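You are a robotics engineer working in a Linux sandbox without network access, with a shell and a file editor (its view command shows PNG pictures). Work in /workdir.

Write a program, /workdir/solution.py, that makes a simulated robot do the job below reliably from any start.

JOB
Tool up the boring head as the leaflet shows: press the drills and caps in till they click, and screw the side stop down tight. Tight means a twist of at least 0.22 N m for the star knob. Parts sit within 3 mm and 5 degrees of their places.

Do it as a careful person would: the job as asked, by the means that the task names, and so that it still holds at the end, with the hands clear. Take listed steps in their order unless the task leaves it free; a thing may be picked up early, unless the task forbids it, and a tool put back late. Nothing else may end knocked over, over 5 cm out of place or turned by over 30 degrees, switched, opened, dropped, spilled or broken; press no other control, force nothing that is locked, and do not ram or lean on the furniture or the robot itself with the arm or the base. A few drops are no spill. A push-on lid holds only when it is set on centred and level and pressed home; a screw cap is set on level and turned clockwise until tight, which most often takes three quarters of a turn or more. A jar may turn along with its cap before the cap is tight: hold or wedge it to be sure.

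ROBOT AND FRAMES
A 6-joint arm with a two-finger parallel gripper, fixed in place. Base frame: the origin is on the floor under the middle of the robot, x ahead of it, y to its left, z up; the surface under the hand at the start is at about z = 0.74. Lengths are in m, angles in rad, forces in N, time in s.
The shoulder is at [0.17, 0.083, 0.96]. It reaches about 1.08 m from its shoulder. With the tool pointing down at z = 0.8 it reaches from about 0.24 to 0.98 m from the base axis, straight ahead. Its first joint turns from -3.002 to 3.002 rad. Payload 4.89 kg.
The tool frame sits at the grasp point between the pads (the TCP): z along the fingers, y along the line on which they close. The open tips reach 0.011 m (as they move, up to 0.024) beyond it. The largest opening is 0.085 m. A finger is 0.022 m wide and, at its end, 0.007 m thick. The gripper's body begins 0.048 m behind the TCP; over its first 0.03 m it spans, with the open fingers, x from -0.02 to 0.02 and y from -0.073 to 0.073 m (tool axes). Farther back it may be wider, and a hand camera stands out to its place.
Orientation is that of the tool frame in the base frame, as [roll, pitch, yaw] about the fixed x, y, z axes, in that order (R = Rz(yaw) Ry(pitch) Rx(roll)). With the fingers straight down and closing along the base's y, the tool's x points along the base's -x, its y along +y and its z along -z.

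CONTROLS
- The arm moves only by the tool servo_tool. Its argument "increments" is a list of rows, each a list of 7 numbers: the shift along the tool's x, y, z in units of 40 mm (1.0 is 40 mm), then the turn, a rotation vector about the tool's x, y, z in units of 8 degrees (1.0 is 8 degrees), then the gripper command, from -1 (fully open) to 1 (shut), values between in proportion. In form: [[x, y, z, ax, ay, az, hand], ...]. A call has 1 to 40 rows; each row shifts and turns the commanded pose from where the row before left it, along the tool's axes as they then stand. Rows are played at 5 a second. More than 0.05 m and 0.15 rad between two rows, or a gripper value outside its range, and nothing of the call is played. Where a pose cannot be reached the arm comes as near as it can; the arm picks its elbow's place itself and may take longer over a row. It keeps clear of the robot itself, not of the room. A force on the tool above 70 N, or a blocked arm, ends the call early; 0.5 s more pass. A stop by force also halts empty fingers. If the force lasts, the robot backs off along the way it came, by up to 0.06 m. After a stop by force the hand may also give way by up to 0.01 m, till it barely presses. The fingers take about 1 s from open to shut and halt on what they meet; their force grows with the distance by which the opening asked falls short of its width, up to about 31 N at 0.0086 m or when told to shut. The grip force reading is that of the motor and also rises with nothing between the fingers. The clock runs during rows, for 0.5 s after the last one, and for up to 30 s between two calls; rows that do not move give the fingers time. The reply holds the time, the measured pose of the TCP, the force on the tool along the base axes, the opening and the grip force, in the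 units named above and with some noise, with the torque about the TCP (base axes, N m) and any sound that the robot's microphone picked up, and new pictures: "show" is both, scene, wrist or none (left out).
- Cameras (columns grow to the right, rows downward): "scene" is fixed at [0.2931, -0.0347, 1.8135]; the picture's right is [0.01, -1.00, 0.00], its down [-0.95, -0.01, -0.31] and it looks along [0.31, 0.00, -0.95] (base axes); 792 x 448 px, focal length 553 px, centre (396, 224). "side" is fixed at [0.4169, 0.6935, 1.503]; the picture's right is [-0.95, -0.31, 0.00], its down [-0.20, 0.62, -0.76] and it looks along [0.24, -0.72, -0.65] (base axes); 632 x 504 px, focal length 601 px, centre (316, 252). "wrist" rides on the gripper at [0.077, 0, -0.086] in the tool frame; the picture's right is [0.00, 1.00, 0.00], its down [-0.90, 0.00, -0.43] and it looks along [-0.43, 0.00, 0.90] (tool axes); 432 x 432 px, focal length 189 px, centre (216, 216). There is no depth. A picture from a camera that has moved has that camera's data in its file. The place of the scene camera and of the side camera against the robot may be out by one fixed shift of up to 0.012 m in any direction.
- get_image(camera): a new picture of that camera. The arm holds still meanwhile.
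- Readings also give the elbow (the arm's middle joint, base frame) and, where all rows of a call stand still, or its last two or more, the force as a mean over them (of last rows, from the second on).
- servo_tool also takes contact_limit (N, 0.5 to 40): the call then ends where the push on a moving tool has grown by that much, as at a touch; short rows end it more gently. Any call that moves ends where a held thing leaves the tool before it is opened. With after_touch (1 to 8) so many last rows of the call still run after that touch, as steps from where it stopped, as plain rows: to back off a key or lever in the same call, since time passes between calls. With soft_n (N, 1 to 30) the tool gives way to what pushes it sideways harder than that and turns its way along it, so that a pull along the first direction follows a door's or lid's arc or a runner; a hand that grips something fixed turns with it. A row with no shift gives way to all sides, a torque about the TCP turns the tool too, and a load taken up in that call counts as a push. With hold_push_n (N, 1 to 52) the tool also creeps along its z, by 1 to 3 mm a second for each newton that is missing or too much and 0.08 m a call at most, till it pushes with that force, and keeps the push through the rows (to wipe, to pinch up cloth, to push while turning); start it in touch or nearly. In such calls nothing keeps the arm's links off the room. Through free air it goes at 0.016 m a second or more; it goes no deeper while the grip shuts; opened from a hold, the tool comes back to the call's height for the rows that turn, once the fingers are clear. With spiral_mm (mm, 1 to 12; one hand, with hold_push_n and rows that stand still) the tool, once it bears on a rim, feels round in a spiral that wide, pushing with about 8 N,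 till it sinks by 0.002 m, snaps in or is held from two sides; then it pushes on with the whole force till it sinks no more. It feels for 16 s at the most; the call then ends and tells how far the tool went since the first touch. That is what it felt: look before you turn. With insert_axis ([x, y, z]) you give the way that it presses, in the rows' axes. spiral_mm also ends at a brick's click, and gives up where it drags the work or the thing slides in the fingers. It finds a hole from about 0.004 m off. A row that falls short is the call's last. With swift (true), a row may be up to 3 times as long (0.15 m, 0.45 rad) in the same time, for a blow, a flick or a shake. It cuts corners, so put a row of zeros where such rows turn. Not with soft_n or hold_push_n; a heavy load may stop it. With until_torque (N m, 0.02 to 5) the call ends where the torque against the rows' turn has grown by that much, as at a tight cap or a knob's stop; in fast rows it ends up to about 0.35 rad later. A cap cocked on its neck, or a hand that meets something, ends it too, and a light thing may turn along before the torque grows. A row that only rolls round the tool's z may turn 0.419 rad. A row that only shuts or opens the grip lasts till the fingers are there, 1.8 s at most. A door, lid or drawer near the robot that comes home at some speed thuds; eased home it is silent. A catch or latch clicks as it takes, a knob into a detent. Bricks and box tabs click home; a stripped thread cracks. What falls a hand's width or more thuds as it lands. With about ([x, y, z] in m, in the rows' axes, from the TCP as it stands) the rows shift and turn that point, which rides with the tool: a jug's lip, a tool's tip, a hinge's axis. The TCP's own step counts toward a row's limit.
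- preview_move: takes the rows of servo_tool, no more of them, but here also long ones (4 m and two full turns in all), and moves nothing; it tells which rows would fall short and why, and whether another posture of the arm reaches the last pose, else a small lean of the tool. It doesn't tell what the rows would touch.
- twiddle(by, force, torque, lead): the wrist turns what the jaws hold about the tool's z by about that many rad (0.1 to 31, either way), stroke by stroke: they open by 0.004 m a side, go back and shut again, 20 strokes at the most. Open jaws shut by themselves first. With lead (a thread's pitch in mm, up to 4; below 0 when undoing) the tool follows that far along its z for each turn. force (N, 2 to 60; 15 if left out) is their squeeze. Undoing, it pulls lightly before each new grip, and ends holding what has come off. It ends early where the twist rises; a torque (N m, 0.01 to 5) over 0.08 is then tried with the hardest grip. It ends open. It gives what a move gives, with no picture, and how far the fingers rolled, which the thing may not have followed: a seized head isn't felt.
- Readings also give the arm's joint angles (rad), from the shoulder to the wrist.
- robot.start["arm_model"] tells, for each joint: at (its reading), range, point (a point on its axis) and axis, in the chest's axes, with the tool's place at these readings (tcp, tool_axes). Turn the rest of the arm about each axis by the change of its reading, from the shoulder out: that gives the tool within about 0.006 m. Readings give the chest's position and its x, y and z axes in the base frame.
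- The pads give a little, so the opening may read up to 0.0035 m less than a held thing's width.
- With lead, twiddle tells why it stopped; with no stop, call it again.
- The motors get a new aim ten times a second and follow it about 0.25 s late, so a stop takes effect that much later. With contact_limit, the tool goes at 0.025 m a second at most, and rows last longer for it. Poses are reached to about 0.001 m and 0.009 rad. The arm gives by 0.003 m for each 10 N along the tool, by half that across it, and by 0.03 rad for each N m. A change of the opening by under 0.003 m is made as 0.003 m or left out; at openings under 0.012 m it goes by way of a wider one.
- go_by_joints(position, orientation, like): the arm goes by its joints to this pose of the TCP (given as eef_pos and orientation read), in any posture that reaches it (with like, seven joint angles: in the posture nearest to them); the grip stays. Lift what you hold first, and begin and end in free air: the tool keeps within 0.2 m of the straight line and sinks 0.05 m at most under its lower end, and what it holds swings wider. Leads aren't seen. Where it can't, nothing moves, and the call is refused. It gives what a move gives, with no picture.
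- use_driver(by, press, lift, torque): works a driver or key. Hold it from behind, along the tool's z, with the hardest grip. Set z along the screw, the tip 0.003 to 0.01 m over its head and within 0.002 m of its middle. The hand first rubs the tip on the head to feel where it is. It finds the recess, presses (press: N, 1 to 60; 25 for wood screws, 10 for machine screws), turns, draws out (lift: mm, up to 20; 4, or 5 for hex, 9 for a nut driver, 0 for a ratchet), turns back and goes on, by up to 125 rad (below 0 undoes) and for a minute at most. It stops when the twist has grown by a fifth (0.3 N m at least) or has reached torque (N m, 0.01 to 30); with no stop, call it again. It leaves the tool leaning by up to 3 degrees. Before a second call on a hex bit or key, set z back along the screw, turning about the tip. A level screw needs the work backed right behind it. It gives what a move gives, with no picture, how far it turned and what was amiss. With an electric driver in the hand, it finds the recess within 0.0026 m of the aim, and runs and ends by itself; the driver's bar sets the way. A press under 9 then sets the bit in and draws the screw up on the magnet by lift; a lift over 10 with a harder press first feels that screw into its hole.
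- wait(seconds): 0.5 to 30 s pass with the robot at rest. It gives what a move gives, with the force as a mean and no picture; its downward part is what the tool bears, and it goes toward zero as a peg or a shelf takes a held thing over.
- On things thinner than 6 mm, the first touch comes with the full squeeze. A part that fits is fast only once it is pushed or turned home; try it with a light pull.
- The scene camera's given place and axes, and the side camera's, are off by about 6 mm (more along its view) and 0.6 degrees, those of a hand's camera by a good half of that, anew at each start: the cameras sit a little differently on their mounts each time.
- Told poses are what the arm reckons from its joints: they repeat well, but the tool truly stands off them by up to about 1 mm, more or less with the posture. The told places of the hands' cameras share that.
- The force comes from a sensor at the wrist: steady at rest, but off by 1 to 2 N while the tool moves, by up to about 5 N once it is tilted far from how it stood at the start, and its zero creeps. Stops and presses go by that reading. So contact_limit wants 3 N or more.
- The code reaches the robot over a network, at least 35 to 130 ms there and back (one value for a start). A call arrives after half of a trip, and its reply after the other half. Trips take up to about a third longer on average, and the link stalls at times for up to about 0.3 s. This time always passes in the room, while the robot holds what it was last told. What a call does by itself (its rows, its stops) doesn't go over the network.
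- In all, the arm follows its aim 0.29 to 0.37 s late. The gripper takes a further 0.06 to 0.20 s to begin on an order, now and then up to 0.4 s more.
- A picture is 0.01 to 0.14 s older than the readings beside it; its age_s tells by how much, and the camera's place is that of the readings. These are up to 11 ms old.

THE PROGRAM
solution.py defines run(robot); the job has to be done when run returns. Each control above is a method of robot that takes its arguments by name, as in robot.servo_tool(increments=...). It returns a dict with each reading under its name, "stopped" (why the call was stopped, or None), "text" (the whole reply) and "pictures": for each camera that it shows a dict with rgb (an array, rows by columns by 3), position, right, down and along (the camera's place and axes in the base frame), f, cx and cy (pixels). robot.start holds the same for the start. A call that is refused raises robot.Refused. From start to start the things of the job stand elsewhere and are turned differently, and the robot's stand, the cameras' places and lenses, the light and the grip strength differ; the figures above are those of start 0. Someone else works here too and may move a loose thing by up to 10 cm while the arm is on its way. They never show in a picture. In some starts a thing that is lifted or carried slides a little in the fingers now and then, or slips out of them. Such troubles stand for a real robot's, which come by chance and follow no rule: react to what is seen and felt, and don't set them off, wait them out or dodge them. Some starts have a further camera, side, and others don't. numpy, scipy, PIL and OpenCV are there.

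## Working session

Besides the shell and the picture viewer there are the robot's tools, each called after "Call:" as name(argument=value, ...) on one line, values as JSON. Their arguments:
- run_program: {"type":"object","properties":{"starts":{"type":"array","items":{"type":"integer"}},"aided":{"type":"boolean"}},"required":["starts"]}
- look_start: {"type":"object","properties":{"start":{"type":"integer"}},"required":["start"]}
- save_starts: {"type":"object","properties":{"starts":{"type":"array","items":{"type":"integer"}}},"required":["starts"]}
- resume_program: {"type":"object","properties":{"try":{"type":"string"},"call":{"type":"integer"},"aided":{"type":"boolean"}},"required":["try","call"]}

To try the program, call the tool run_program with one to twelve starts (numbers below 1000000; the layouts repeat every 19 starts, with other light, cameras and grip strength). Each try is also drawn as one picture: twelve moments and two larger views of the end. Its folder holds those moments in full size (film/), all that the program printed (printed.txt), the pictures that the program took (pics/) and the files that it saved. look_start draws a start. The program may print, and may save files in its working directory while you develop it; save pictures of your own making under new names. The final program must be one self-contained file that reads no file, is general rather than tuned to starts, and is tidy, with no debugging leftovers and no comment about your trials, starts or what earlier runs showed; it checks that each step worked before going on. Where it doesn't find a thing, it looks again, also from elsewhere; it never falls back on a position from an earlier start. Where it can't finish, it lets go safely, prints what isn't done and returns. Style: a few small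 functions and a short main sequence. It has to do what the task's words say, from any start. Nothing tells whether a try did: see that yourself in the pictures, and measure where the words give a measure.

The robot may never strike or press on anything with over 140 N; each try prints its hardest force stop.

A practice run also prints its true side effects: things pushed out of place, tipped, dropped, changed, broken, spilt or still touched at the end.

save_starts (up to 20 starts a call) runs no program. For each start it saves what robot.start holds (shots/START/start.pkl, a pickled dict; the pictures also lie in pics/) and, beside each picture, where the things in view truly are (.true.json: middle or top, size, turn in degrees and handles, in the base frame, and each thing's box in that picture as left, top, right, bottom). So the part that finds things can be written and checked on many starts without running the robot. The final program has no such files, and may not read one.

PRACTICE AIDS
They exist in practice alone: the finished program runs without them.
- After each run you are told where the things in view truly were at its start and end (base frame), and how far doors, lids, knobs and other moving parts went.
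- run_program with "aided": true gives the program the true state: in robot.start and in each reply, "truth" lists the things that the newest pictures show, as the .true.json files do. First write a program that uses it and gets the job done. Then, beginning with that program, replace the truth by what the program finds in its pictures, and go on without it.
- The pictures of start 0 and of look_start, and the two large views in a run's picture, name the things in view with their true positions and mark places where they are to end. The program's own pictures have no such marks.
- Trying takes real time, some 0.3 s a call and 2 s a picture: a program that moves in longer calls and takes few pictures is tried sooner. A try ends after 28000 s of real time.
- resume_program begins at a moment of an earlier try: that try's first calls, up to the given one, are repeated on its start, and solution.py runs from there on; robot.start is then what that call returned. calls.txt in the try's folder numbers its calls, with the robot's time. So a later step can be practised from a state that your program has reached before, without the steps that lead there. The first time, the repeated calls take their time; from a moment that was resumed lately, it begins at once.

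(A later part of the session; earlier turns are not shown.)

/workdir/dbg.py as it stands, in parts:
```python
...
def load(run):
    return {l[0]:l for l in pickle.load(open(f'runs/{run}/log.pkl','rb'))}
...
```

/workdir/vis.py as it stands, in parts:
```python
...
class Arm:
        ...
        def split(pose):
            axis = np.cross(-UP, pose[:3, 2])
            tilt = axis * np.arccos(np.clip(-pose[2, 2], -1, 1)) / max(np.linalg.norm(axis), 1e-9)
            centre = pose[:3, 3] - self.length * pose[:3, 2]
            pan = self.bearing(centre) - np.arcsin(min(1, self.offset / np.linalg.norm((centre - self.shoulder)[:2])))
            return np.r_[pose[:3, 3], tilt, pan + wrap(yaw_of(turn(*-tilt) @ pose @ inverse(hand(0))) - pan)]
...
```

```bash
cd /workdir && cat src/f_cell* src/g_survey* src/h_plan*
```

```text
# ---------------------------------------------------------------- getting about and looking

class Cell:
    """The arm, its cameras and what is known of the things round it."""

    def __init__(self, robot):
        self.robot, self.arm, self.things = robot, Arm(robot), []
        self.hand_fix, self.scene_fix = np.eye(4), np.eye(4)
        self.head = self.add(Thing("head", HEAD, "paper"))
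        self.slots, self.parts, self.references = [], {}, []
        self.held = self.in_hand = self.width = self.goal = None

    def add(self, thing):
        self.things.append(thing)
        return thing

    def others(self, *but):
        return [thing for thing in self.things if thing.pose is not None and thing not in (*but, self.held)]

    def blocks(self, *but):
        return np.array([[0, 0, 0, 3, 3, 0, TABLE]] + [row for thing in self.others(*but) for row in thing.blocks()])

    def chucks(self):
        """The poses of a drill or cap in each chuck."""
        return [self.head.pose @ shift(*bore - SHANK * UP) for bore in BORES]

    def load(self):
        """What the hand holds, as spheres in the tool frame."""
        return self.held.spheres(self.in_hand) if self.held else ()

    def picture(self):
        shot = self.robot.get_image(camera="wrist")["pictures"]["wrist"]
        return Picture(shot, self.hand_fix, hand_pieces(self.arm.pose, self.arm.reply["finger_gap"]))

    def scene(self):
        return Picture(self.robot.get_image(camera="scene")["pictures"]["scene"], self.scene_fix)

    def routes(self, start, goal, free):
        """Lists of corners to try, best first. What is held goes low along the open front of the bench if it can."""
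        def level(pose, height):
            return raised(pose, max(height - pose[2, 3], 0))

        def out_to(pose, lane):
            depth = apply(inverse(self.head.pose), pose[:3, 3])[0]
            return shift(*-max(depth + lane, 0) * self.head.pose[:3, 0]) @ pose

        def drawn_in(pose, pull):
            bearing = self.arm.bearing(pose[:3, 3])
            return shift(-pull * np.cos(bearing), -pull * np.sin(bearing)) @ pose

        def ways_out(pose):
            steps = np.random.default_rng(0).uniform([-0.3, -0.3, 0.02, -0.6, -0.6], [0.3, 0.3, 0.25, 0.6, 0.6], (300, 5))
            ends = (shift(*pose[:3, 3] + step[:3]) @ turn(*step[3:]) @ shift(*-pose[:3, 3]) @ pose for step in steps)
            return sorted((end for end in ends if free(pose, end)), key=lambda end: end[2, 3])[:25]
        low = min(start[2, 3], goal[2, 3])
        if self.held and distance(start[:3, 3], goal[:3, 3]) > 0.05:
            for top, lane in product(low + np.arange(4) * 0.015, (0.11, 0.14, 0.17)):
                a, b = out_to(start, lane), out_to(goal, lane)
                yield start, level(a, top), raised(a, top - a[2, 3]), raised(b, top - b[2, 3]), level(b, top), goal
        for rise, pull in sorted(product(np.arange(6) * 0.035, np.arange(2 if self.held else 4) * 0.07), key=sum):
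            yield start, *(level(drawn_in(pose, pull), low + rise) for pose in (start, goal)), goal
        if self.held:
            for a, b in product(ways_out(start), ways_out(goal)):
                yield start, a, b, goal

    def way(self, goal):
        """A path to the goal that keeps clear of everything, or None."""
        arm, blocks, load = self.arm, self.blocks(), self.load()
        gap = self.width if self.held else arm.gap
        ends = [(end, arm.room(end, gap, blocks, load)) for end in (arm.aim, goal)]

        def margin(pose):
            return min([0.015] + [room - 0.002 for end, room in ends if apart(pose, end)[0] < 0.06])

        def free(a, b):
            return all(arm.room(pose, gap, blocks, load) > margin(pose) for pose in arm.between(a, b, 0.015))
        for corners in self.routes(arm.aim, goal, free) if ends[1][1] > 0 else ():
            legs = [leg for leg in zip(corners, corners[1:]) if sum(apart(*leg)) > 1e-4]
            if all(free(*leg) for leg in legs):
                step = 0.02 if self.held else 0.04
                return [pose for leg in legs for pose in arm.between(*leg, step) + [leg[1]]] or [goal]
        return None

    def travel(self, goal):
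        path = self.way(goal)
        stopped = self.arm.play(path) if path else "no free way"
        if stopped:
            raise Trouble(f"the arm did not get there: {stopped}")

    def look(self, target, heading, slant, distance):
        """A picture of the target, from as near to the wished view as the hand can get."""
        blocks = self.blocks()
        views = grid((-180, 165, 24), (-45, 45, 10), (-25, 55, 9), (0, 0.09, 4)) * [DEG, DEG, DEG, 1]
        views = views[np.abs(views[:, 2] - views[:, 1] - 15 * DEG) < 25 * DEG]
        costs = np.abs(views - [0, 0, slant, 0]) @ [0.5, 0.7, 3, 8]
        for swing, lean, tilt, more in views[np.argsort(costs)]:
            ray, tool = hand(heading + swing, tilt)[:3, 2], hand(heading + swing, lean)
            tool[:3, 3] = target - (distance + more) * ray - (tool @ CAMERA)[:3, 3]
            sight = np.column_stack([target - np.outer(np.linspace(0.04, distance, 8), ray), np.full(8, 0.005)])
            if self.arm.room(tool, self.arm.gap, blocks, self.load()) > 0.02 and clearance(sight, blocks) > 0:
                if self.way(tool):
                    self.travel(tool)
                    return self.picture()
        raise Trouble("there is no room to look from")

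    def overviews(self):
        """Pictures of the whole bench: the fixed camera's with the arm out of its way, then the hand's from high up."""
        here = self.arm.bearing(self.arm.aim[:3, 3])
        ahead = here if self.head.pose is None else self.arm.bearing(self.head.pose[:3, 3])

        def station(bearing, radius, lean):
            place = self.arm.shoulder[:2] + radius * np.array([np.cos(bearing), np.sin(bearing)])
            self.travel(shift(*place, TABLE + 0.34) @ hand(bearing, lean))
        for side in (1, -1) if here > ahead else (-1, 1):
            station(ahead + 0.8 * side, 0.55, 0)
            yield self.scene()
        for swing in (0.6, 0.3, 0, -0.3, -0.6):
            for radius in (0.5, 0.68):
                station(ahead + swing, radius, 0)
                yield self.picture()

    def head_views(self):
        """Takes the survey's pictures of the head anew, so that they show what has changed on it."""
        pictures, self.arm.gap = [], OPEN
        for tool, earlier in self.references:
            if self.way(tool):
                self.travel(tool)
                pictures.append(self.picture())
                pictures[-1].compare(earlier, TABLE + DECK)
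        return pictures

    def within(self, place):
        """Whether a place belongs to the work area round the head."""
        return (np.abs(apply(inverse(self.head.pose), place)[:2] - [0, -0.03]) < [0.35, 0.65]).all()


# ---------------------------------------------------------------- the survey

def find_cards(cell, picture):
    for name, shape in (("leaflet", tent(0.193, 0.42, 0.265)), ("set-up card", tent(0.143, 0.36, 0.179))):
        card = Thing(name, shape, "paper")
        views = masked([picture], card.paint, cell.others())
        score, card.pose = max((fit(card, cell.head.pose @ shift(0.24, y), views, 0.03)
                                for y in np.linspace(-0.45, 0.45, 10)), key=first)
        if score < 0.6:
            raise Trouble(f"the {name} is not to be seen")
        cell.add(card)


def find_head(cell):
    """Finds the head and the cards, and calibrates both cameras on the head. Returns a picture of the bench."""
    cell.head.pose = spot_head(Picture(cell.robot.start["pictures"]["scene"]))
    for overview in cell.overviews():
        cell.things[1:] = []
        rough = spot_head(overview)
        if rough is None:
            continue
        try:
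            cell.head.pose = rough
            find_cards(cell, overview)
            views = ((0, 0, 15), (0.04, 75, 15), (0, 0, 45), (-0.06, -75, 15), (-0.08, 0, 25))
            pictures = [cell.look(apply(rough, [0, y, CHUCK_TOP]), yaw_of(rough) + swing * DEG, slant * DEG, 0.15)
                        for y, swing, slant in views]
            near = next((pose for pose in map(spot_head, pictures) if pose is not None), rough)
            cell.head.pose, cell.hand_fix = calibrate(pictures, near)
        except Trouble:
            continue
        correction = cell.head.pose @ inverse(rough)
        for card in cell.things[1:]:
            card.pose = correction @ card.pose
        overview.pose = correction @ overview.pose
        cell.scene_fix = inverse(overview.told) @ overview.pose
        return overview
    raise Trouble("the head was not found")


def sight(cell, thing, picture, near=None):
    """The poses in which a picture shows a thing, best first. Nearness to a place may count too."""
    def far(place):
        return 0 if near is None else distance(place, near)
    found = search(thing, picture, cell.others(thing), lambda place: cell.within(place) and far(place) < 0.14)
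    found = [(far(thing.middle(pose)) + thing.doubt(pose) - score, pose)
             for score, pose in found if score + thing.leeway() > 0.6]
    return [pose for _, pose in sorted(found, key=first)]


def seek(cell, thing, pictures=()):
    """Looks for a thing whose place isn't known: in these pictures, then all over the bench."""
    thing.pose = None
    for picture in chain(pictures, cell.overviews()):
        for pose in sight(cell, thing, picture):
            if thing.doubt(pose) < 0.25:
                thing.pose = pose
                return
    raise Trouble(f"the {thing.name} was not found")


def survey_rack(cell, rack):
    """Measures a rack. Returns the pictures that show it."""
    pictures = [cell.look(rack.middle() + 0.02 * UP, yaw_of(cell.head.pose) + swing, 35 * DEG, 0.19)
                for swing in (0.45, -0.45)]
    for step in (0.004, 0.001):
        drills = [Thing("drill", drill(0.015), None, rack.pose @ shift(*slot - SHANK * UP), ROUND) for slot in SLOTS]
        score, rack.pose = fit(rack, rack.pose, masked(pictures, rack.paint, cell.others(rack) + drills), step)
    if score < 0.6:
        raise Trouble("a rack is not where it seemed to be")
    return pictures


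def survey_drills(cell, racks):
    """Tells which drill stands in which slot of the racks."""
    drills = [make_drill(*kind) for kind in product(SIZES, ("black", "orange"))]
    pictures = [survey_rack(cell, rack) for rack in racks]
    scores = np.zeros((len(drills), len(racks), len(SLOTS)))
    for d, r, s in np.ndindex(scores.shape):
        scores[d, r, s] = shows(pictures[r], drills[d].bit, racks[r].pose @ shift(*SLOTS[s] - SHANK * UP))
    for rack, shown, empty in zip(racks, pictures, scores.max(0).argmin(1)):
        rack.pose = shift(*hole_offset(shown, apply(rack.pose, SLOTS[empty]), 0.0053)[1]) @ rack.pose
    cell.slots = [rack.pose @ shift(*slot - SHANK * UP) for rack in racks for slot in SLOTS]
    scores = scores.reshape(len(drills), -1)
    for d, s in zip(*linear_sum_assignment(-scores)):
        if scores[d, s] > 0.15:
            drills[d].pose, drills[d].seated = cell.slots[s], True
    for one in [cell.add(one) for one in drills]:
        if not one.seated:
            seek(cell, one, chain(*pictures))
    return drills


def record_head(cell):
    """Keeps pictures of the bare head from four sides."""
    cell.references = []
    for y, swing, slant in ((0.03, -50, 30), (-0.03, 0, 45), (-0.03, 0, 0), (-0.09, 50, 30)):
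        target = apply(cell.head.pose, [0, y, CHUCK_TOP])
        picture = cell.look(target, yaw_of(cell.head.pose) + swing * DEG, slant * DEG, 0.2)
        picture.hidden |= outline(picture, cell.parts.values())
        cell.references.append((cell.arm.aim, picture))


def survey(cell):
    """Finds everything."""
    overview = find_head(cell)
    racks, loose = [Thing("rack", RACK, "brown") for _ in range(2)], make_loose_parts()
    for thing in racks + loose:
        seek(cell, cell.add(thing), [overview])
    cell.parts = {part.name: part for part in loose + survey_drills(cell, racks)}
    record_head(cell)


# ---------------------------------------------------------------- choosing grasps

Move = namedtuple("Move", "grip width opening goal")
LEANS = np.array([0, 12, -12, 24, -24, 35, -35, 45, -45, 53, -53]) * DEG
RELEASE, MOST_LEAN = 0.008, 56 * DEG


def spins(pose, count=24):
    return [shift(*pose[:3, 3]) @ turn(z=2 * np.pi * k / count) @ shift(*-pose[:3, 3]) @ pose for k in range(count)]


def lean_of(tool):
    return np.pi - tilt_of(tool)


def strain(arm, tool, gap, blocks):
    """The cost of working at a pose: it grows with lack of room, and is infinite if it can't be done."""
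    if arm.links(raised(tool, 0.07)) is None or arm.room(tool, gap, blocks) < 0.001:
        return np.inf
    lack = 1 - min(arm.room(raised(tool, 0.006), gap, blocks) / 0.008, 1)
    return 4 * lack ** 2 + 0.05 * abs(wrap(yaw_of(tool) + np.pi - arm.bearing(tool[:3, 3])))


def grasps(part, pose):
    """The grips on a part that rests at this pose, cheapest first: (cost, tool pose, width, whether it is square)."""
    handle, points = part.pieces(pose)[part.handle], part.points(pose)
    low, on_end = handle[:, 2].min() + 0.003, abs(pose[2, 2]) > 0.96
    yaw, ways = (yaw_of(pose), part.ways) if on_end else (np.arctan2(pose[1, 2], pose[0, 2]), 24)
    found = []
    for way in range(ways):
        frame = turn(z=yaw + np.pi / 2 + 2 * np.pi * way / ways)
        ahead, across, height = (points @ frame[:3, :3]).T
        span = handle @ frame[:3, 0]
        between = (np.abs(ahead - span.mean()) < max(np.ptp(span) / 2 + 0.001, 0.016)) & (height > low)
        ahead, across = ahead[between], across[between]
        touches = [(ahead[side].min() + ahead[side].max()) / 2
                   for side in (across < across.min() + 0.0006, across > across.max() - 0.0006)]
        square, width = on_end or way % 12 == 6, np.ptp(across)
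        if np.ptp(touches) > 0.016 or width > OPEN - 0.005:
            continue
        offsets = (0, 0.0035, -0.0035, 0.007, -0.007)[:1 if not square else 3 if on_end else 5]
        for lean, off in product(LEANS, offsets):
            level = low + 0.01 * np.cos(lean) + 0.011 * abs(np.sin(lean))
            tool = (frame @ shift(np.mean(touches) + off, across.min() + width / 2, level) @ hand(0, lean)
                    @ shift(z=0.01 - tip_reach(width)))
            cost = abs(lean) + lean ** 2 + (200 if on_end else 40) * abs(off) + 5 * width
            cost += 0 if square else 0.5 + 60 * np.ptp(touches)
            found.append((cost, tool, width, square))
    return sorted(found, key=first)


def plan(cell, part, pose, goals, most_lean=MOST_LEAN, enough=0.1):
    """The cheapest move that takes a part from this pose to one of the goals, or None."""
    blocks, own = cell.blocks(part), Thing(part.name, part.shape, None, pose).blocks()
    goals, best, move = np.reshape(goals, (-1, 4, 4)), np.inf, None
    level = np.abs(tilt_of(goals) - tilt_of(pose)) < 0.2
    for cost, tool, width, square in grasps(part, pose):
        grip = inverse(pose) @ tool
        leans = lean_of(goals @ grip)
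        chosen = (leans < most_lean) & (cost + leans < best) & (level | square)
        if not chosen.any():
            continue
        openings = [(more, min(width + slack, OPEN)) for slack, more in ((0.016, 0), (0.009, 0.3))]
        extra, opening = min((more + strain(cell.arm, tool, gap, np.vstack([blocks, own])), gap)
                             for more, gap in openings)
        for lean, goal in zip(leans[chosen], goals[chosen]):
            total = cost + extra + lean + lean ** 2 + 80 * (goal[2, 3] - goals[:, 2, 3].min())
            if total < best - enough:
                total += strain(cell.arm, goal @ grip, min(width + RELEASE, OPEN), blocks)
                if total < best:
                    best, move = total, Move(grip, width, opening, goal)
    return move


def aside(cell, part, pose):
    """Poses in the most open places in front of the head, for a part that is tilted as at this pose."""
    blocks = cell.blocks(part)[1:]
    spots = apply(cell.head.pose, grid((-0.17, -0.13, 2), (-0.21, 0.21, 7), (0, 0, 1)))
    spots = sorted(spots, key=lambda spot: abs(spot[0] - 0.65) / 10 - min(clearance([[*spot, 0]], blocks), 0.12))
    return [place @ part.grounded(pose) for spot in spots[:2] for place in spins(shift(*spot), 8)]


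def stages(cell, part):
    """Where a part may be put down on its way, group by group: (resting pose, poses to let go at)."""
    if part.pin:
        taken = [other.middle() for other in cell.others(part) if other.shape is not RACK]
        yield [(slot, spins(raised(slot, 0.001))) for slot in cell.slots
               if min(distance(place, slot[:3, 3]) for place in taken) > 0.02]
    for rest in part.rests[:2]:
        yield [(pose, [pose, raised(pose, 0.006)]) for pose in aside(cell, part, rest)]


def next_move(cell, part, goals, most_lean):
    """The first move of the shortest chain of moves that brings a part to a goal, and whether it is the last."""
    move = plan(cell, part, part.pose, goals, most_lean)
    if move:
        return move, True
    for group in stages(cell, part):
        staged = [pose for rest, poses in group if plan(cell, part, rest, goals, most_lean, 99) for pose in poses]
        if staged:
            goals, most_lean = staged, MOST_LEAN
            move = plan(cell, part, part.pose, goals)
            if move:
                return move, False
    move = plan(cell, part, part.pose, aside(cell, part, part.pose))
    if move and distance(part.middle(move.goal), part.middle()) > 0.02:
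        return move, False
    raise Trouble(f"there is no way to grip the {part.name}")
```

```bash
cd /workdir && cat src/i_do* ; cat dev.py; cat stress2.py; cat story.sh
```

```text
# ---------------------------------------------------------------- looking closely at a part

def by_hole(stop, pictures, views):
    """The stop's outline is nearly square: its hole tells which way it faces, and exactly where it is."""
    options = []
    for k in range(4):
        pose = fit(stop, moved(stop, stop.pose, 0, 0, k * np.pi / 2), views, 0.002)[1]
        score, offset = hole_offset(pictures, apply(pose, BLOCK * UP), 0.0043)
        options.append((score, shift(*offset / 2) @ pose))
    return max(options, key=first)[1]


def adopt(cell, part, pose):
    """Gives a part its pose; in a slot or a chuck that is known exactly."""
    seats = [seat for seat in cell.slots + cell.chucks() if upright(pose) and apart(seat, pose)[0] < 0.005]
    part.pose, part.seated = (seats[0], True) if seats else (pose, False)


def settle(cell, part, pictures, poses):
    """Gives a part the pose, near one of these, that best fits several pictures. Returns how well it fits."""
    others = cell.others(part)
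    views = masked(pictures, part.paint, others)
    found = [fit(part, pose, views, 0.002) for pose in poses]
    score, pose = max(found, key=lambda one: one[0] - part.doubt(one[1]))
    if score - part.doubt(pose) < 0.8:
        centre = part.pieces(pose)[part.handle].mean(0)
        score, pose = fit_freely(part, centre, pictures, others, cell.blocks(part), [pose for _, pose in found])
    adopt(cell, part, pose)
    if part.shape is STOP and upright(pose):
        part.pose = by_hole(part, pictures, views)
    return score


def update_neighbours(cell, part, picture):
    """Other loose parts nearby may have been moved too."""
    for other in cell.others(part):
        if other.ways and not other.seated and distance(other.middle(), part.middle()) < 0.18:
            other.pose = (sight(cell, other, picture, other.middle()) + [other.pose])[0]


def look_closely(cell, part):
    """Looks from two sides at where a part should be. Returns how well it shows there, and the pictures."""
    expected, heading = part.middle(), cell.arm.bearing(part.middle()) + 0.8 * len(part.misses)
    steep = cell.look(expected, heading, 0, 0.17)
    found = sight(cell, part, steep, expected)
    if not found or distance(part.middle(found[0]), expected) > 0.025:
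        part.misses.append(part.pose)
        part.pose = found[0] if found else None
        return 0, []
    part.pose = found[0]
    update_neighbours(cell, part, steep)
    pictures = [steep, cell.look(part.middle(), heading + 1, 0.6, 0.17)]
    return settle(cell, part, pictures, found[:4]), pictures


def against_head(cell, part):
    return (clearance(part.spheres(part.pose), cell.head.blocks()) < 0.012
            and apply(inverse(cell.head.pose), part.middle())[0] < 0.035)


def search_head(cell, part, pictures):
    """Whether a part has got onto the head or against it; if so, it is given its pose."""
    others, pictures = cell.others(part), pictures + cell.head_views()
    places = apply(cell.head.pose, grid((-0.08, 0.04, 31), (-0.25, 0.2, 113), (0.008, 0.1, 24)))
    likely = cell.chucks() + [pose for pose in (part.pose, cell.goal) if pose is not None]
    centre = densest(masked(pictures, part.paint, others), places)
    score, pose = fit_freely(part, centre, pictures, others, cell.blocks(part), likely)
    if score + part.leeway() > 0.38:
        adopt(cell, part, pose)
    return score + part.leeway() > 0.38


def locate(cell, part):
    """Finds out exactly how a loose part rests, wherever it has got to. Returns close pictures of it, if any."""
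    for _ in range(5):
        score, pictures = (0, []) if part.pose is None else look_closely(cell, part)
        if score < 0.85 and (part.pose is None or against_head(cell, part)) and search_head(cell, part, pictures):
            return []
        if score + part.leeway() > 0.6:
            return pictures
        if pictures or part.pose is None:
            part.misses.append(part.pose)
        if part.pose is None:
            seek(cell, part)
    raise Trouble(f"the {part.name} could not be made out")


def still_there(cell, part, earlier):
    """A last look before the fingers go down."""
    picture = cell.picture()
    if part.seated or not earlier:
        return against_head(cell, part) or shows([picture], part.bit or part, part.pose) > 0.1
    here = shows([picture], part, part.pose)
    best, pose = fit(part, part.pose, masked([picture], part.paint, cell.others(part)), 0.002)
    if here < 0.05 or best > max(here + 0.25, 0.7) and distance(part.middle(pose), part.middle()) > 0.006:
        return False
    if here > 0.7:
        settle(cell, part, earlier + [picture], [part.pose])
    return True


# ---------------------------------------------------------------- taking parts and setting them down

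STIFFNESS, TRIES = 2500, 12


def headroom(part, tool):
    """How far the hand has to rise for its fingertips to be above a part."""
    return np.clip(part.points()[:, 2].max() + 0.036 - tool[2, 3], 0.04, 0.08)


def descend(arm, tool, force=8):
    """Goes straight down to a pose, or till it touches. Returns by how much it fell short."""
    arm.aim = arm.pose
    arm.line(tool, contact_limit=force)
    return arm.pose[2, 3] - tool[2, 3]


def rise(arm, height):
    arm.line(raised(arm.aim, height))
    arm.aim = arm.pose


def check_hold(cell):
    if abs(cell.arm.reply["finger_gap"] - cell.width) > 0.0025:
        raise Trouble(f"the {cell.held.name} has slipped")


def take(cell, part, move, earlier):
    arm = cell.arm
    arm.gap = move.opening
    cell.travel(raised(part.pose @ move.grip, headroom(part, part.pose @ move.grip)))
    there, part.seated = still_there(cell, part, earlier), False
    if not there:
        raise Trouble(f"the {part.name} is not where it was")
    if descend(arm, part.pose @ move.grip) > 0.002:
        raise Trouble(f"the fingers met something beside the {part.name}")
    cell.width = arm.grip(0)
    cell.held, cell.in_hand, cell.goal = part, inverse(arm.pose) @ part.pose, part.pose
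    if not move.width - 0.008 < cell.width < move.width + 0.004:
        raise Trouble(f"the {part.name} is not properly in the fingers")
    rise(arm, 0.03)
    check_hold(cell)


def feel_in(arm):
    """Feels round for the hole and pushes the part into it."""
    arm.play([arm.aim] * 3, hold_push_n=12, spiral_mm=4, insert_axis=(-arm.aim[2, :3]).tolist())
    push = max(arm.reply["wrist_force"][2], 0) / STIFFNESS
    arm.aim = raised(arm.pose, -push)
    arm.line(raised(arm.aim, push))


def put(cell, goal, into):
    """Carries the held part to a pose and lowers it till it rests there; into: a hole has to be found."""
    arm, part, tool = cell.arm, cell.held, goal @ inverse(cell.in_hand)
    cell.goal = goal
    cell.travel(raised(tool, 0.05 if part.shape is STOP and into else 0.03))
    check_hold(cell)
    for enough in [0.0045] + 3 * [0.011 if part.pin else 0.0075]:
        short = descend(arm, raised(tool, -0.002))
        check_hold(cell)
        if short < enough or not into:
            return
        feel_in(arm)
    raise Trouble(f"the {part.name} did not go in")


def let_go(cell, pose, seated):
    """Opens the fingers a little and notes where the part is left."""
    part, cell.held = cell.held, None
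    part.pose, part.seated = pose, seated
    cell.arm.grip(cell.arm.reply["finger_gap"] + RELEASE)


def bring(cell, part, goals, most_lean=MOST_LEAN):
    """Takes a part to one of the goals, regripping it on the way if need be. The open fingers stay round it."""
    for _ in range(6):
        earlier = [] if part.seated and not against_head(cell, part) else locate(cell, part)
        try:
            move, last = next_move(cell, part, goals, most_lean)
            take(cell, part, move, earlier)
        except Trouble:
            part.misses.append(part.pose)
            raise
        part.misses.clear()
        slots = [slot for slot in cell.slots if apart(slot, move.goal)[0] < 0.004]
        put(cell, move.goal, last or bool(slots))
        let_go(cell, slots[0] if slots else move.goal, last or bool(slots))
        if last:
            return
        rise(cell.arm, headroom(part, cell.arm.pose))
    raise Trouble(f"the {part.name} could not be got hold of")


# ---------------------------------------------------------------- when something goes wrong

def set_down(cell):
    """Lowers the held part till it touches: where it came from if it is still over that, else on the open bench."""
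    arm, part = cell.arm, cell.held
    if distance(part.middle(arm.pose @ cell.in_hand), part.middle()) > 0.005:
        rise(arm, 0.03)
        tools = [pose @ inverse(cell.in_hand) for pose in aside(cell, part, arm.pose @ cell.in_hand)]
        cell.travel(raised(min(tools, key=lambda tool: strain(arm, raised(tool, 0.01), cell.width, cell.blocks())), 0.03))
    descend(arm, raised(arm.pose, -0.036), 5)
    let_go(cell, arm.pose @ cell.in_hand, False)
    rise(arm, 0.07)


def find_fallen(cell):
    """Looks down from above for the part that has left the fingers; unseen, it may be in the hole below them."""
    arm, part = cell.arm, cell.held
    below = part.middle(arm.pose @ cell.in_hand)
    part.pose = cell.held = None
    rise(arm, 0.06)
    arm.gap = OPEN
    picture = cell.look(np.r_[below[:2], TABLE + 0.14], arm.bearing(below), 0, 0.13)
    found = sight(cell, part, picture)
    if found:
        part.pose = found[0]
    elif distance(below, part.middle(cell.goal)) < 0.01:
        adopt(cell, part, cell.goal)


def recover(cell):
    """Gets the hand empty and clear."""
    arm = cell.arm
    arm.aim = arm.pose
    if cell.held is None:
        rise(arm, 0.05)
    elif arm.grip(0) > 0.003:
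        set_down(cell)
    else:
        find_fallen(cell)


def persist(cell, step, *arguments):
    for attempt in range(TRIES):
        try:
            if attempt:
                recover(cell)
            return step(cell, *arguments)
        except Trouble as trouble:
            print(f"Try {attempt + 1}: {trouble}.")
    raise Trouble(f"{TRIES} tries failed")


def withdraw(cell):
    """Lowers whatever is still held till it rests, lets go of it and lifts the hand clear."""
    arm = cell.arm
    if cell.held and arm.reply["finger_gap"] > 0.003:
        descend(arm, raised(arm.pose, TABLE + 0.02 - arm.pose[2, 3]), 5)
        let_go(cell, None, False)
    arm.aim = arm.pose
    rise(arm, max(TABLE + 0.26 - arm.pose[2, 3], 0))


# ---------------------------------------------------------------- the job

def press(cell, part, force):
    """Presses on a part's top with the shut fingers. Returns how far the top stands above its due height."""
    arm, blocks = cell.arm, cell.blocks(part)
    top = apply(part.pose, np.vstack(part.shape)[:, 2].max() * UP)
    tool = min(spins(shift(*top + tip_reach(0) * UP) @ hand(0)),
               key=lambda pose: strain(arm, pose, 0, blocks) + 0.1 * apart(pose, arm.aim)[1])
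    arm.grip(0)
    cell.travel(raised(tool, 0.015))
    descend(arm, raised(tool, -0.005 - force / 1300), force)
    proud = arm.pose[2, 3] - tool[2, 3]
    arm.line(raised(tool, 0.015))
    return proud


def fit_pin(cell, part, chuck):
    """Sets a drill or cap into a chuck and presses it in till it clicks."""
    arm = cell.arm
    arm.sounds.clear()
    bring(cell, part, spins(cell.chucks()[chuck - 1]))
    rise(arm, headroom(part, arm.pose))
    for force in (25, 40):
        if "snap" in str(arm.sounds) or abs(press(cell, part, force)) > 0.006:
            break
    if "snap" not in str(arm.sounds):
        raise Trouble(f"the {part.name} did not click")


def fit_stop(cell, stop):
    """Sets the side stop over the stud and its pin, with the fence towards the chucks."""
    bring(cell, stop, [cell.head.pose @ shift(*STUD)])
    rise(cell.arm, 0.05)
    pictures = [cell.picture()]
    if shows(pictures, stop, stop.pose) < max(0.4, shows(pictures, stop, raised(stop.pose, 0.009))):
        raise Trouble("the side stop is not down on the head")


def fit_knob(cell, knob):
    """Sets the star knob on the stud and screws it down till it is tight on the stop."""
    arm = cell.arm
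    bring(cell, knob, spins(cell.head.pose @ shift(*STUD[:2], STUD_TOP - 0.0075)), most_lean=DEG)
    rise(arm, 0.004)
    tight = any("twist" in str(arm.note(cell.robot.twiddle(by=31, force=15, torque=0.3, lead=1.25))) for _ in range(4))
    arm.aim, arm.gap = arm.pose, arm.reply["finger_gap"]
    rise(arm, 0.04)
    knob.pose = raised(knob.pose, DECK + BLOCK - STUD_TOP + 0.0075)
    if not tight or abs(press(cell, knob, 4)) > 0.004:
        raise Trouble("the star knob is not tight on the stop")


LEAFLET = [("thick black drill", fit_pin, 1), ("thick orange drill", fit_pin, 8),
           ("medium orange drill", fit_pin, 2), ("medium black drill", fit_pin, 7),
           ("thin orange drill", fit_pin, 4), ("thin black drill", fit_pin, 5),
           ("first cap", fit_pin, 3), ("second cap", fit_pin, 6), ("side stop", fit_stop), ("star knob", fit_knob)]


def run(robot):
    cell, to_do = Cell(robot), [name for name, *_ in LEAFLET]
    try:
        persist(cell, survey)
        for name, step, *where in LEAFLET:
            persist(cell, step, cell.parts[name], *where)
            to_do.remove(name)
        print("The head is tooled up.")
    except (Trouble, robot.Refused) as trouble:
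        print(f"Stopped: {trouble}. Not fitted: {', '.join(to_do)}.")
    withdraw(cell)


# ================= dev logging =================
import time as _time, pickle as _pickle, traceback as _tb
np.set_printoptions(precision=4, suppress=True, linewidth=200)
_S = {"cell": None, "log": []}
def _mm(v): return np.round(np.asarray(v) * 1e3, 1).tolist()
def _truth(reply, cell):
    if not cell or not cell.held or "truth" not in reply: return ""
    part = cell.held; tool = measured(reply) if "eef_pos" in reply else cell.arm.pose
    want = part.middle(tool @ cell.in_hand)
    T = [t for t in reply["truth"] if t["name"].split()[-2:] == part.name.split()[-2:] and t["name"][:5] == part.name[:5] or (part.name[-3:] == "cap" == t["name"][-3:])]
    if not T: return " T:none"
    t = min(T, key=lambda t: np.linalg.norm(t["centre"] - want))
    return f" T:inhand err tool{_mm((t['centre'] - want) @ tool[:3, :3])} tilt {t['tilt']} yaw {t['yaw']}"
class _Spy:
    def __init__(self, robot): self._r = robot; self.start = robot.start; self.Refused = robot.Refused; self.n = 0
    def __getattr__(self, name):
        f = getattr(self._r, name)
        def call(**k):
            self.n += 1; cell = _S["cell"]
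            r = f(**k); o = {a: b for a, b in k.items() if a not in ("increments", "insert_axis")}
            if name == "get_image":
                _S["log"].append((self.n, k["camera"], r["pictures"][k["camera"]], cell.arm.pose, cell.arm.reply["finger_gap"], cell.hand_fix, cell.scene_fix, cell.held and (cell.held.name, cell.in_hand), [(t.name, t.pose) for t in cell.things], r.get("truth")))
                print(f"  {self.n} pic {k['camera']}{_truth(r, cell)}")
            else:
                e = inverse(cell.arm.aim) @ measured(r)
                print(f"  {self.n} {name[:5]} n={len(k.get('increments', []))} {o or ''} t={r['time']:.0f} p={np.round(r['eef_pos'], 4).tolist()} err={_mm(np.array(r['eef_pos']) - cell.arm.aim[:3, 3])} a={apart(e, np.eye(4))[1]:.3f} gap={r['finger_gap']*1e3:.1f} F={np.round(r['wrist_force']).astype(int).tolist()} {(r['stopped'] or '').replace('stopped in ','').replace('the force on the tool changed by as much as was asked; the commanded pose now lies on the row','TOUCH').replace(chr(39)+'s line, as far along as the tool got','')} {r.get('heard') or ''}{_truth(r, cell)}")
                if name != "servo_tool" or "spiral_mm" in k or "out of reach" in r["text"]: print("      TEXT", " | ".join(r["text"].split("\n")[12:])[:400])
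            return r
        return call
def _wrap(name):
    f = globals()[name]
    def g(*a, **k):
        t0 = _time.process_time(); nm = next((x.name for x in a if isinstance(x, Thing)), "")
        print(f"> {name} {nm}")
        try: out = f(*a, **k)
        except Trouble as e: print(f"< {name} TROUBLE {e}"); raise
        part = next((x for x in a if isinstance(x, Thing)), None)
        if name == "next_move": print(f"< last={out[1]} leans {lean_of(part.pose @ out[0].grip) / DEG:.0f} {lean_of(out[0].goal @ out[0].grip) / DEG:.0f} width {out[0].width*1e3:.1f} open {out[0].opening*1e3:.1f} goal {out[0].goal[:3, 3]} cpu {_time.process_time() - t0:.1f}")
        elif name in ("locate", "settle", "still_there", "seek", "press", "search_head"): print(f"< {name} {round(float(out), 4) if isinstance(out, (bool, float, np.bool_, np.floating)) else ''} {None if part.pose is None else (part.middle(), round(np.arccos(np.clip(part.pose[2, 2], -1, 1)) / DEG))}")
        elif name == "survey": print("< survey", a[0].head.pose[:3, 3], yaw_of(a[0].head.pose) / DEG, [(t.name, None if t.pose is None else _mm(apply(inverse(a[0].head.pose), t.middle())[:2])) for t in a[0].things])
        return out
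    globals()[name] = g
for _n in [n for n in ("survey", "record_head", "search_head", "locate", "next_move", "still_there", "settle", "take", "feel_in", "let_go", "press", "seek", "bring", "recover", "set_down", "find_fallen", "withdraw") if n in globals()]: _wrap(_n)
_init = Cell.__init__
def _init2(self, robot): _init(self, robot); _S["cell"] = self
Cell.__init__ = _init2
_run = run
def run(robot):
    import io, contextlib, sys
    buf = io.StringIO()
    with contextlib.redirect_stdout(buf):
        try: _run(_Spy(robot))
        except Exception: print("EXC", _tb.format_exc()[-1500:])
    open("dev.txt", "w").write(buf.getvalue())
    print("\n".join(l[:200] for l in buf.getvalue().split("\n") if l and l[0] not in " ><" )[-_S.get("tail", 900):])
    _pickle.dump(_S["log"], open("log.pkl", "wb"))

# ================= stress (practice only): one drop per part, just before its place; real recovery =================
_done = set()
_travel = Cell.travel
_rng = None
def _travel2(self, goal):
    global _rng
    if self.held and self.held.name not in _done and abs(apply(inverse(self.head.pose), self.goal[:3, 3])[0]) < 0.003 and self.goal[2, 3] > 0.79:
        if _rng is None: _rng = np.random.default_rng(int(abs(self.head.pose[:2, 3].sum()) * 1e7) % 100000)
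        _done.add(self.held.name); arm = self.arm
        back = _rng.uniform(0.0, 0.03); dx = self.head.pose[:3, 0]
        _travel(self, shift(*-(back + 0.06) * dx) @ goal)
        rows = []; aim = arm.aim
        for i in range(1, 5):
            pose = shift(*-max(back + 0.06 - 0.02 * i, 0) * dx) @ goal
            step, aim = inverse(aim) @ pose, pose
            rows.append(np.r_[step[:3, 3] / 0.04, 0, 0, 0, 1 if i < 3 else 1 - 2 * (self.width + 0.008) / OPEN].tolist())
        arm.note(self.robot.servo_tool(increments=rows)); arm.aim = arm.pose
        _S["dropped"] = True
        raise Trouble(f"DROP {back * 1e3:.0f}")
    return _travel(self, goal)
Cell.travel = _travel2
TRIES = 7
def _true(cell, name):
    for l in _S["log"][:-40:-1]:
        T = [t for t in l[9] or [] if t["name"] == name or name[-3:] == t["name"][-3:] == "cap"]
        T = [t for t in T if all(o.pose is None or o.name == name or distance(o.middle(), t["centre"]) > 0.02 for o in cell.parts.values() if o.name[-3:] == "cap")]
        if T or l[0] < _S.get("since", 0): return T[:1] if l[0] >= _S.get("since", 0) else []
    return []
_persist = persist
def persist(cell, step, *a):
    try: return _persist(cell, step, *a)
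    except Trouble as e:
        if step is survey: raise
        T = _true(cell, a[0].name)
        print("LOST", a[0].name, [(np.round(_mm(apply(inverse(cell.head.pose), t["centre"]))).tolist(), t["tilt"]) for t in T]); a[0].pose = None; withdraw(cell)
        if T and T[0]["centre"][2] > TABLE: cell.add(Thing("junk", [cylinder(0.025, 0, T[0]["centre"][2] - TABLE + (0.012 if 60 < T[0]["tilt"] < 120 else 0.04))], None, flat(*T[0]["centre"][:2], 0), 1)).seated = True
_recover = recover
def recover(cell):
    if _S.pop("dropped", None):
        _S["since"] = cell.robot.n; name = cell.held.name; find_fallen(cell)
        print(" FELL", name, [(np.round(_mm(apply(inverse(cell.head.pose), t["centre"]))).tolist(), t["tilt"]) for t in _true(cell, name)])
    else: _recover(cell)
_seek = seek
def seek(cell, thing, pictures=()):
    if thing.name in _done and len(thing.misses) > 2 and not [t for t in _true(cell, thing.name) if t["centre"][2] > TABLE]: raise Trouble("gone")
    _seek(cell, thing, pictures)
_S["tail"] = 1
#!/bin/bash
# story.sh RUN 'from-regex' [count]: the decisions after a line
grep -E "^(<|Try|LOST| FELL|> (take|seek|search_head|set_down))|pic " runs/$1/dev.txt | sed -E 's/ T:.*//; s/array//; s/ +/ /g; s/ pic wrist//; s/ pic scene/s/; s/ goal.*//; s/the arm did not get there: //; s/; the commanded.*//; s/ TROUBLE.*/ X/' | grep -vE "^< (bring|take) X" | awk -v p="$2" -v n=${3:-40} 'f==0 && $0~p {f=1} f && c++<n {printf "%s|", $0}'; echo
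```

```bash
cd /workdir && cat t_rack.py; cat dbg.py; cat last.py; cat data.py; head -60 runs/022_start56/dev.txt | cut -c1-400; ls runs | tr '\n' ' '
```

```text
from t_find import *
ims=[];lab=[]
for s,log in L.items():
    H,fix=CAL[s]; R=[l for l in log if l[0]=='rack']; out=[str(s)]; rows=[]
    for y,ll in ((0.286,R[:2]),(-0.344,R[2:])):
        pics=[Picture(l[1],fix,hand_pieces(l[2],OPEN)) for l in ll]
        rack=Thing('rack',RACK,'brown',H@flat(0.025+0.006,y-0.007,0.03,0))
        rack.pose[2,3]=H[2,3]
        for step in (0.004,0.001):
            others=[Thing('head',HEAD,pose=H)]+[Thing('d',drill(0.015),pose=rack.pose@shift(*sl)@shift(z=-SHANK)) for sl in SLOTS]
            sc,rack.pose=fit(rack,rack.pose,[(p,masked(p,'brown',others)) for p in pics],step)
        e=inverse(H)@rack.pose
        hs=[]
        sl=SLOTS[2 if y>0 else 0]
        for p in pics:
            px=centre_of_disc(p,p.light,apply(rack.pose,sl),0.0053,0.003)
            if px is not None: hs.append(np.round(apply(inverse(rack.pose),p.ground(px,rack.pose[2,3]+RACK_TOP))[:2]*1e3-sl[:2]*1e3,1).tolist())
        out.append(f'{sc:.2f} {np.round(e[:2,3]*1e3,1)} {yaw_of(e)/DEG:.1f} hole {hs}')
        for sl in SLOTS:
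            pose=rack.pose@shift(*sl)@shift(z=-SHANK)
            rows.append([likeness(Thing('b',drill(d)[2:]),pose,[(p,masked(p,c,[])) for p in pics],0.005)(pose) for d in(.015,.008,.005) for c in('black','orange')])
        ims+=draw(pics[0],ll[0][1],rack,rack.pose,half=0.1); lab+=[s,'']
    print(' | '.join(out))
    M=np.array(rows); r,c=linear_sum_assignment(-M.T); print('   ',c,M.T[r,c].round(2), 'second',np.sort(M[c],1)[:,-2].round(2),'empty',M[[2,4]].max().round(2))
mont.mont(ims[:48],'v/a.png',8,1.0,lab)
from vis import *
import pickle, mont, sys
np.set_printoptions(precision=4, suppress=True, linewidth=200)
def load(run):
    return {l[0]:l for l in pickle.load(open(f'runs/{run}/log.pkl','rb'))}
def pic(l):
    n,cam,shot,tool,gap,hf,sf,held,things,truth=l
    return Picture(shot,hf,hand_pieces(tool,gap)) if cam=='wrist' else Picture(shot,sf)
def mk(name,pose=None):
    if 'drill' in name: t=make_drill(*name.split()[:2])
    else: t={'head':Thing(name,HEAD,'paper'),'junk':Thing(name,[cylinder(.001,0,.001)],'paper'),'leaflet':Thing(name,tent(.193,.42,.265),'paper'),'set-up card':Thing(name,tent(.143,.36,.179),'paper'),'rack':Thing(name,RACK,'brown'),**{t.name:t for t in make_loose_parts()}}[name]
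    t.pose=pose; return t
def things(l):
    out=[mk(n,p) for n,p in l[8] if p is not None]
    if l[7]:
        for t in out:
            if t.name==l[7][0]: t.pose=l[3]@l[7][1]
    return out
def panel(l,name,half=0.05,size=300,pose=None):
    p=pic(l); th=next(t for t in things(l) if t.name==name) if pose is None else mk(name,pose)
    cam,aff=p.window(np.array([th.middle()]),half,size)
    w=lambda a,f=cv2.INTER_CUBIC: cv2.warpAffine(a,aff,(size,size),flags=f|cv2.WARP_INVERSE_MAP)
    im=cv2.convertScaleAbs(w(l[2]['rgb'][:,:,::-1].copy()),alpha=1.3)
    ev=cv2.cvtColor(((w(masked([p],th.paint)[0][1],cv2.INTER_LINEAR)+1)*127).astype(np.uint8),cv2.COLOR_GRAY2BGR)
    for pc in th.pieces():
        c,_=cv2.findContours(cam.cover([pc]),cv2.RETR_LIST,cv2.CHAIN_APPROX_NONE); cv2.drawContours(ev,c,-1,(0,0,255),1)
    return [im,ev]
if __name__=='__main__':
    L=load(sys.argv[1]); ims=[];lab=[]
    for a in sys.argv[2:]:
        n,name=a.split(':'); ims+=panel(L[int(n)],name); lab+=[n,name]
    mont.mont(ims,'v/a.png',6,1.0,lab)
# last.py RUN:name[:n] ... shows the last (or n-th) wrist pictures with the fitted outline
from dbg import *
ims=[];lab=[]
for a in sys.argv[1:]:
    run,name,*ns=a.split(':'); L=load(run)
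    W=[n for n in L if L[n][1]=='wrist']
    for n in ([int(x) for x in ns] or W[-2:]):
        ims+=panel(L[n],name,half=0.08); lab+=[f'{run[-7:]} {n}',name]
        t=[t for t in L[n][9] if t['name'][-3:]==name[-3:]]; H=L[n][8][0][1]
        th=next(t for t in things(L[n]) if t.name==name)
        print(run,n,[(np.round(apply(inverse(H),x['centre'])*1e3).tolist(),x['tilt']) for x in t if distance(np.array(x['centre']),th.middle())<0.05],np.round(apply(inverse(H),th.middle())*1e3),round(np.arccos(th.pose[2,2])/DEG))
mont.mont(ims,'v/a.png',4,1.0,lab)
import pickle,glob,numpy as np
np.set_printoptions(precision=4,suppress=True,linewidth=170)
def logs():
    out={}
    for f in glob.glob('runs/009_start*/log.pkl')+['runs/007_start9/log.pkl']:
        out[int(f.split('start')[1].split('/')[0])]=pickle.load(open(f,'rb'))
    return dict(sorted(out.items()))
> survey 
  1 servo n=8  t=2 p=[0.5009, -0.3294, 1.0798] err=[0.3, -0.2, -0.2] a=0.003 gap=85.1 F=[0, 0, 0]  
  2 pic scene
  3 servo n=18  t=9 p=[0.8999, 0.1291, 0.8683] err=[0.2, 0.2, -0.2] a=0.002 gap=85.1 F=[1, -1, 0]  
  4 pic wrist
  5 servo n=13  t=13 p=[0.8773, 0.1984, 0.8687] err=[0.0, 0.1, 0.2] a=0.005 gap=85.1 F=[0, 0, 0]  
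  6 pic wrist
  7 servo n=14  t=16 p=[0.8606, 0.1289, 0.8592] err=[0.7, -0.1, 0.3] a=0.004 gap=85.1 F=[-1, 0, 0]  
  8 pic wrist
  9 servo n=14  t=20 p=[0.8771, 0.0397, 0.869] err=[-0.0, 0.1, 0.5] a=0.004 gap=85.1 F=[0, 0, 0]  
  10 pic wrist
  11 servo n=13  t=24 p=[0.8753, 0.0491, 0.8592] err=[0.2, 0.2, -0.4] a=0.005 gap=85.1 F=[0, 0, 0]  
  12 pic wrist
> seek rack
< seek  (array([ 0.9012, -0.2187,  0.751 ]), 0)
> seek rack
< seek  (array([0.8994, 0.4152, 0.751 ]), 0)
> seek side stop
< seek  (array([0.7586, 0.0757, 0.7495]), 166)
> seek star knob
< seek  (array([ 0.8201, -0.0401,  0.756 ]), 0)
> seek first cap
< seek  (array([0.9388, 0.4447, 0.75  ]), 90)
> seek second cap
< seek  (array([0.9925, 0.1197, 0.756 ]), 180)
  13 servo n=12  t=55 p=[0.8781, -0.2301, 0.8478] err=[-0.8, -0.7, 0.1] a=0.005 gap=85.1 F=[0, 0, 0]  
  14 pic wrist
  15 servo n=10  t=58 p=[0.8782, -0.2085, 0.848] err=[-0.7, -0.6, 0.3] a=0.005 gap=85.1 F=[0, 0, 0]  
  16 pic wrist
  17 servo n=21  t=63 p=[0.8779, 0.4043, 0.8472] err=[0.8, -0.2, -0.5] a=0.002 gap=85.1 F=[0, 0, 0]  
  18 pic wrist
  19 servo n=10  t=66 p=[0.8773, 0.426, 0.8473] err=[0.2, -0.0, -0.4] a=0.004 gap=85.1 F=[0, 0, 0]  
  20 pic wrist
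> record_head 
  21 servo n=8  t=69 p=[0.8748, 0.1566, 0.92] err=[0.1, -0.7, 0.2] a=0.005 gap=85.1 F=[0, 0, 0]  
  22 pic wrist
  23 servo n=10  t=72 p=[0.8304, 0.0967, 0.8963] err=[0.4, -0.4, 0.5] a=0.005 gap=85.1 F=[0, 1, 0]  
  24 pic wrist
  25 servo n=4  t=73 p=[0.9412, 0.0964, 0.9374] err=[-0.4, -0.6, -0.4] a=0.007 gap=85.1 F=[0, 0, 0]  
  26 pic wrist
  27 servo n=9  t=76 p=[0.8741, 0.0366, 0.9197] err=[-0.5, -0.2, -0.1] a=0.004 gap=85.1 F=[0, 1, 0]  
  28 pic wrist
< survey [0.8748 0.1271 0.7415] -0.043684562408391484 [('head', [0.0, -27.5]), ('leaflet', [294.9, -181.2]), ('set-up card', [194.2, 289.2]), ('rack', [25.5, -343.0]), ('rack', [25.9, 287.6]), ('side stop', [-116.2, -51.4]), ('star knob', [-54.6, -167.2]), ('first cap', [63.7, 317.7]), ('second cap', [117.7, -7.3]), ('thick black drill', [25.9, 266.6]), ('thick orange drill', [25.6, -322.0]), ('me
> bring thick black drill
> next_move thick black drill
< last=True leans 12 12 width 18.8 open 34.8 goal [0.8749 0.2391 0.8025] cpu 0.1
> take thick black drill
  29 servo n=11  t=79 p=[0.8993, 0.3907, 0.8608] err=[-0.2, -0.4, -0.2] a=0.003 gap=34.4 F=[0, 0, 0]  
> still_there thick black drill
  30 pic wrist
< still_there 1.0 (array([0.9009, 0.3936, 0.786 ]), 0)
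  31 servo n=2 {'contact_limit': 8} t=82 p=[0.9002, 0.3909, 0.7911] err=[0.7, -0.2, 0.3] a=0.007 gap=34.4 F=[0, 0, 0]  
  32 servo n=1  t=84 p=[0.8999, 0.3912, 0.7912] err=[0.4, 0.1, 0.4] a=0.008 gap=18.9 F=[-1, 1, 0]  
  33 servo n=1  t=85 p=[0.8998, 0.3907, 0.8207] err=[0.3, -0.4, -0.1] a=0.009 gap=18.9 F=[0, 1, -1]   T:inhand err tool[0.1, -0.2, 0.5] tilt 0 yaw -90.0
  34 servo n=24  t=90 p=[0.7894, 0.2369, 0.8775] err=[0.2, 0.2, 0.8] a=0.004 gap=18.9 F=[0, 0, 0]   T:inhand err tool[0.4, 0.2, -0.8] tilt 0 yaw -90.0
  35 servo n=4  t=92 p=[0.8686, 0.2365, 0.8774] err=[79.4, -0.2, 0.7] a=0.008 gap=26.6 F=[0, 0, 0]   T:inhand err tool[12.0, 7.3, 35.5] tilt 26 yaw -82.0
< bring TROUBLE DROP 25
Try 1: DROP 25.
> find_fallen 
  36 servo n=2  t=93 p=[0.8683, 0.2363, 0.9367] err=[-0.3, -0.2, -0.7] a=0.004 gap=0.0 F=[0, 0, 1]  
002_start1 003_start0 004_start0 005_start0 006_start0 007_start15 007_start9 008_start15 009_start0 009_start1 009_start11 009_start13 009_start15 009_start16 009_start17 009_start2 009_start3 009_start5 009_start6 009_start8 010_start5 011_start5 012_start0 012_start1 012_start11 012_start16 012_start2 012_start3 012_start6 012_start9 013_start16 014_start16 015_start16 016_start0 016_start10 016_start12 016_start13 016_start14 016_start15 016_start17 016_start2 016_start4 016_start5 016_start7 016_start8 017_start0 017_start1 017_start11 017_start13 017_start16 017_start3 017_start6 017_start9 018_start10 018_start12 018_start14 018_start15 018_start17 018_start2 018_start4 018_start5 018_start7 018_start8 019_start21 019_start23 019_start24 019_start26 019_start29 019_start31 020_start100 020_start101 020_start102 020_start103 020_start104 020_start105 020_start106 020_start107 021_start40 021_start41 021_start42 021_start43 021_start44 021_start45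 021_start46 021_start47 021_start48 021_start49 022_start50 022_start51 022_start52 022_start53 022_start54 022_start55 022_start56 022_start57 
```

```bash
cd /workdir && cat > t_drills.py <<'E'
# t_drills.py: the survey's rack pictures of all logged runs -> assignment check
from dbg import *
import glob, os
def cases():
    if os.path.exists('racks.pkl'): out=pickle.load(open('racks.pkl','rb'))
    else: out={}
    for f in sorted(glob.glob('runs/0[12]*/log.pkl')+glob.glob('runs/0[3-9]*/log.pkl')):
        run=f.split('/')[1]
        if run<'017' or run in out: continue
        log=pickle.load(open(f,'rb'))
        W=[l for l in log if l[1]=='wrist' and sum(n=='rack' and p is not None for n,p in l[8])==2 and not any('drill' in n for n,p in l[8])]
        if len(W)>=4: out[run]=W[:4]
    pickle.dump(out,open('racks.pkl','wb'))
    return out
if __name__=='__main__':
    C=cases(); print(len(C))
    W=C['022_start56']; ims=[cv2.resize(l[2]['rgb'][60:330,30:400,::-1],None,fx=2,fy=2,interpolation=cv2.INTER_CUBIC) for l in W]
    cv2.imwrite('v/a.png',np.vstack([np.hstack(ims[:2]),np.hstack(ims[2:])]))
    print([(t['name'],np.round(t['centre'],3).tolist()) for t in W[0][9]+W[2][9] if 'drill' in t['name']])
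E
OMP_NUM_THREADS=1 python t_drills.py
```

```text
42
[('thick black drill', [0.9, 0.394, 0.786]), ('medium orange drill', [0.9, -0.152, 0.786]), ('thin orange drill', [0.9, 0.352, 0.786]), ('thin black drill', [0.9, -0.236, 0.786]), ('medium black drill', [0.9, 0.478, 0.786]), ('thick orange drill', [0.9, -0.194, 0.786]), ('thick black drill', [0.9, 0.394, 0.786]), ('medium orange drill', [0.9, -0.152, 0.786]), ('thin orange drill', [0.9, 0.352, 0.786]), ('thin black drill', [0.9, -0.236, 0.786]), ('medium black drill', [0.9, 0.478, 0.786]), ('thick orange drill', [0.9, -0.194, 0.786])]
```

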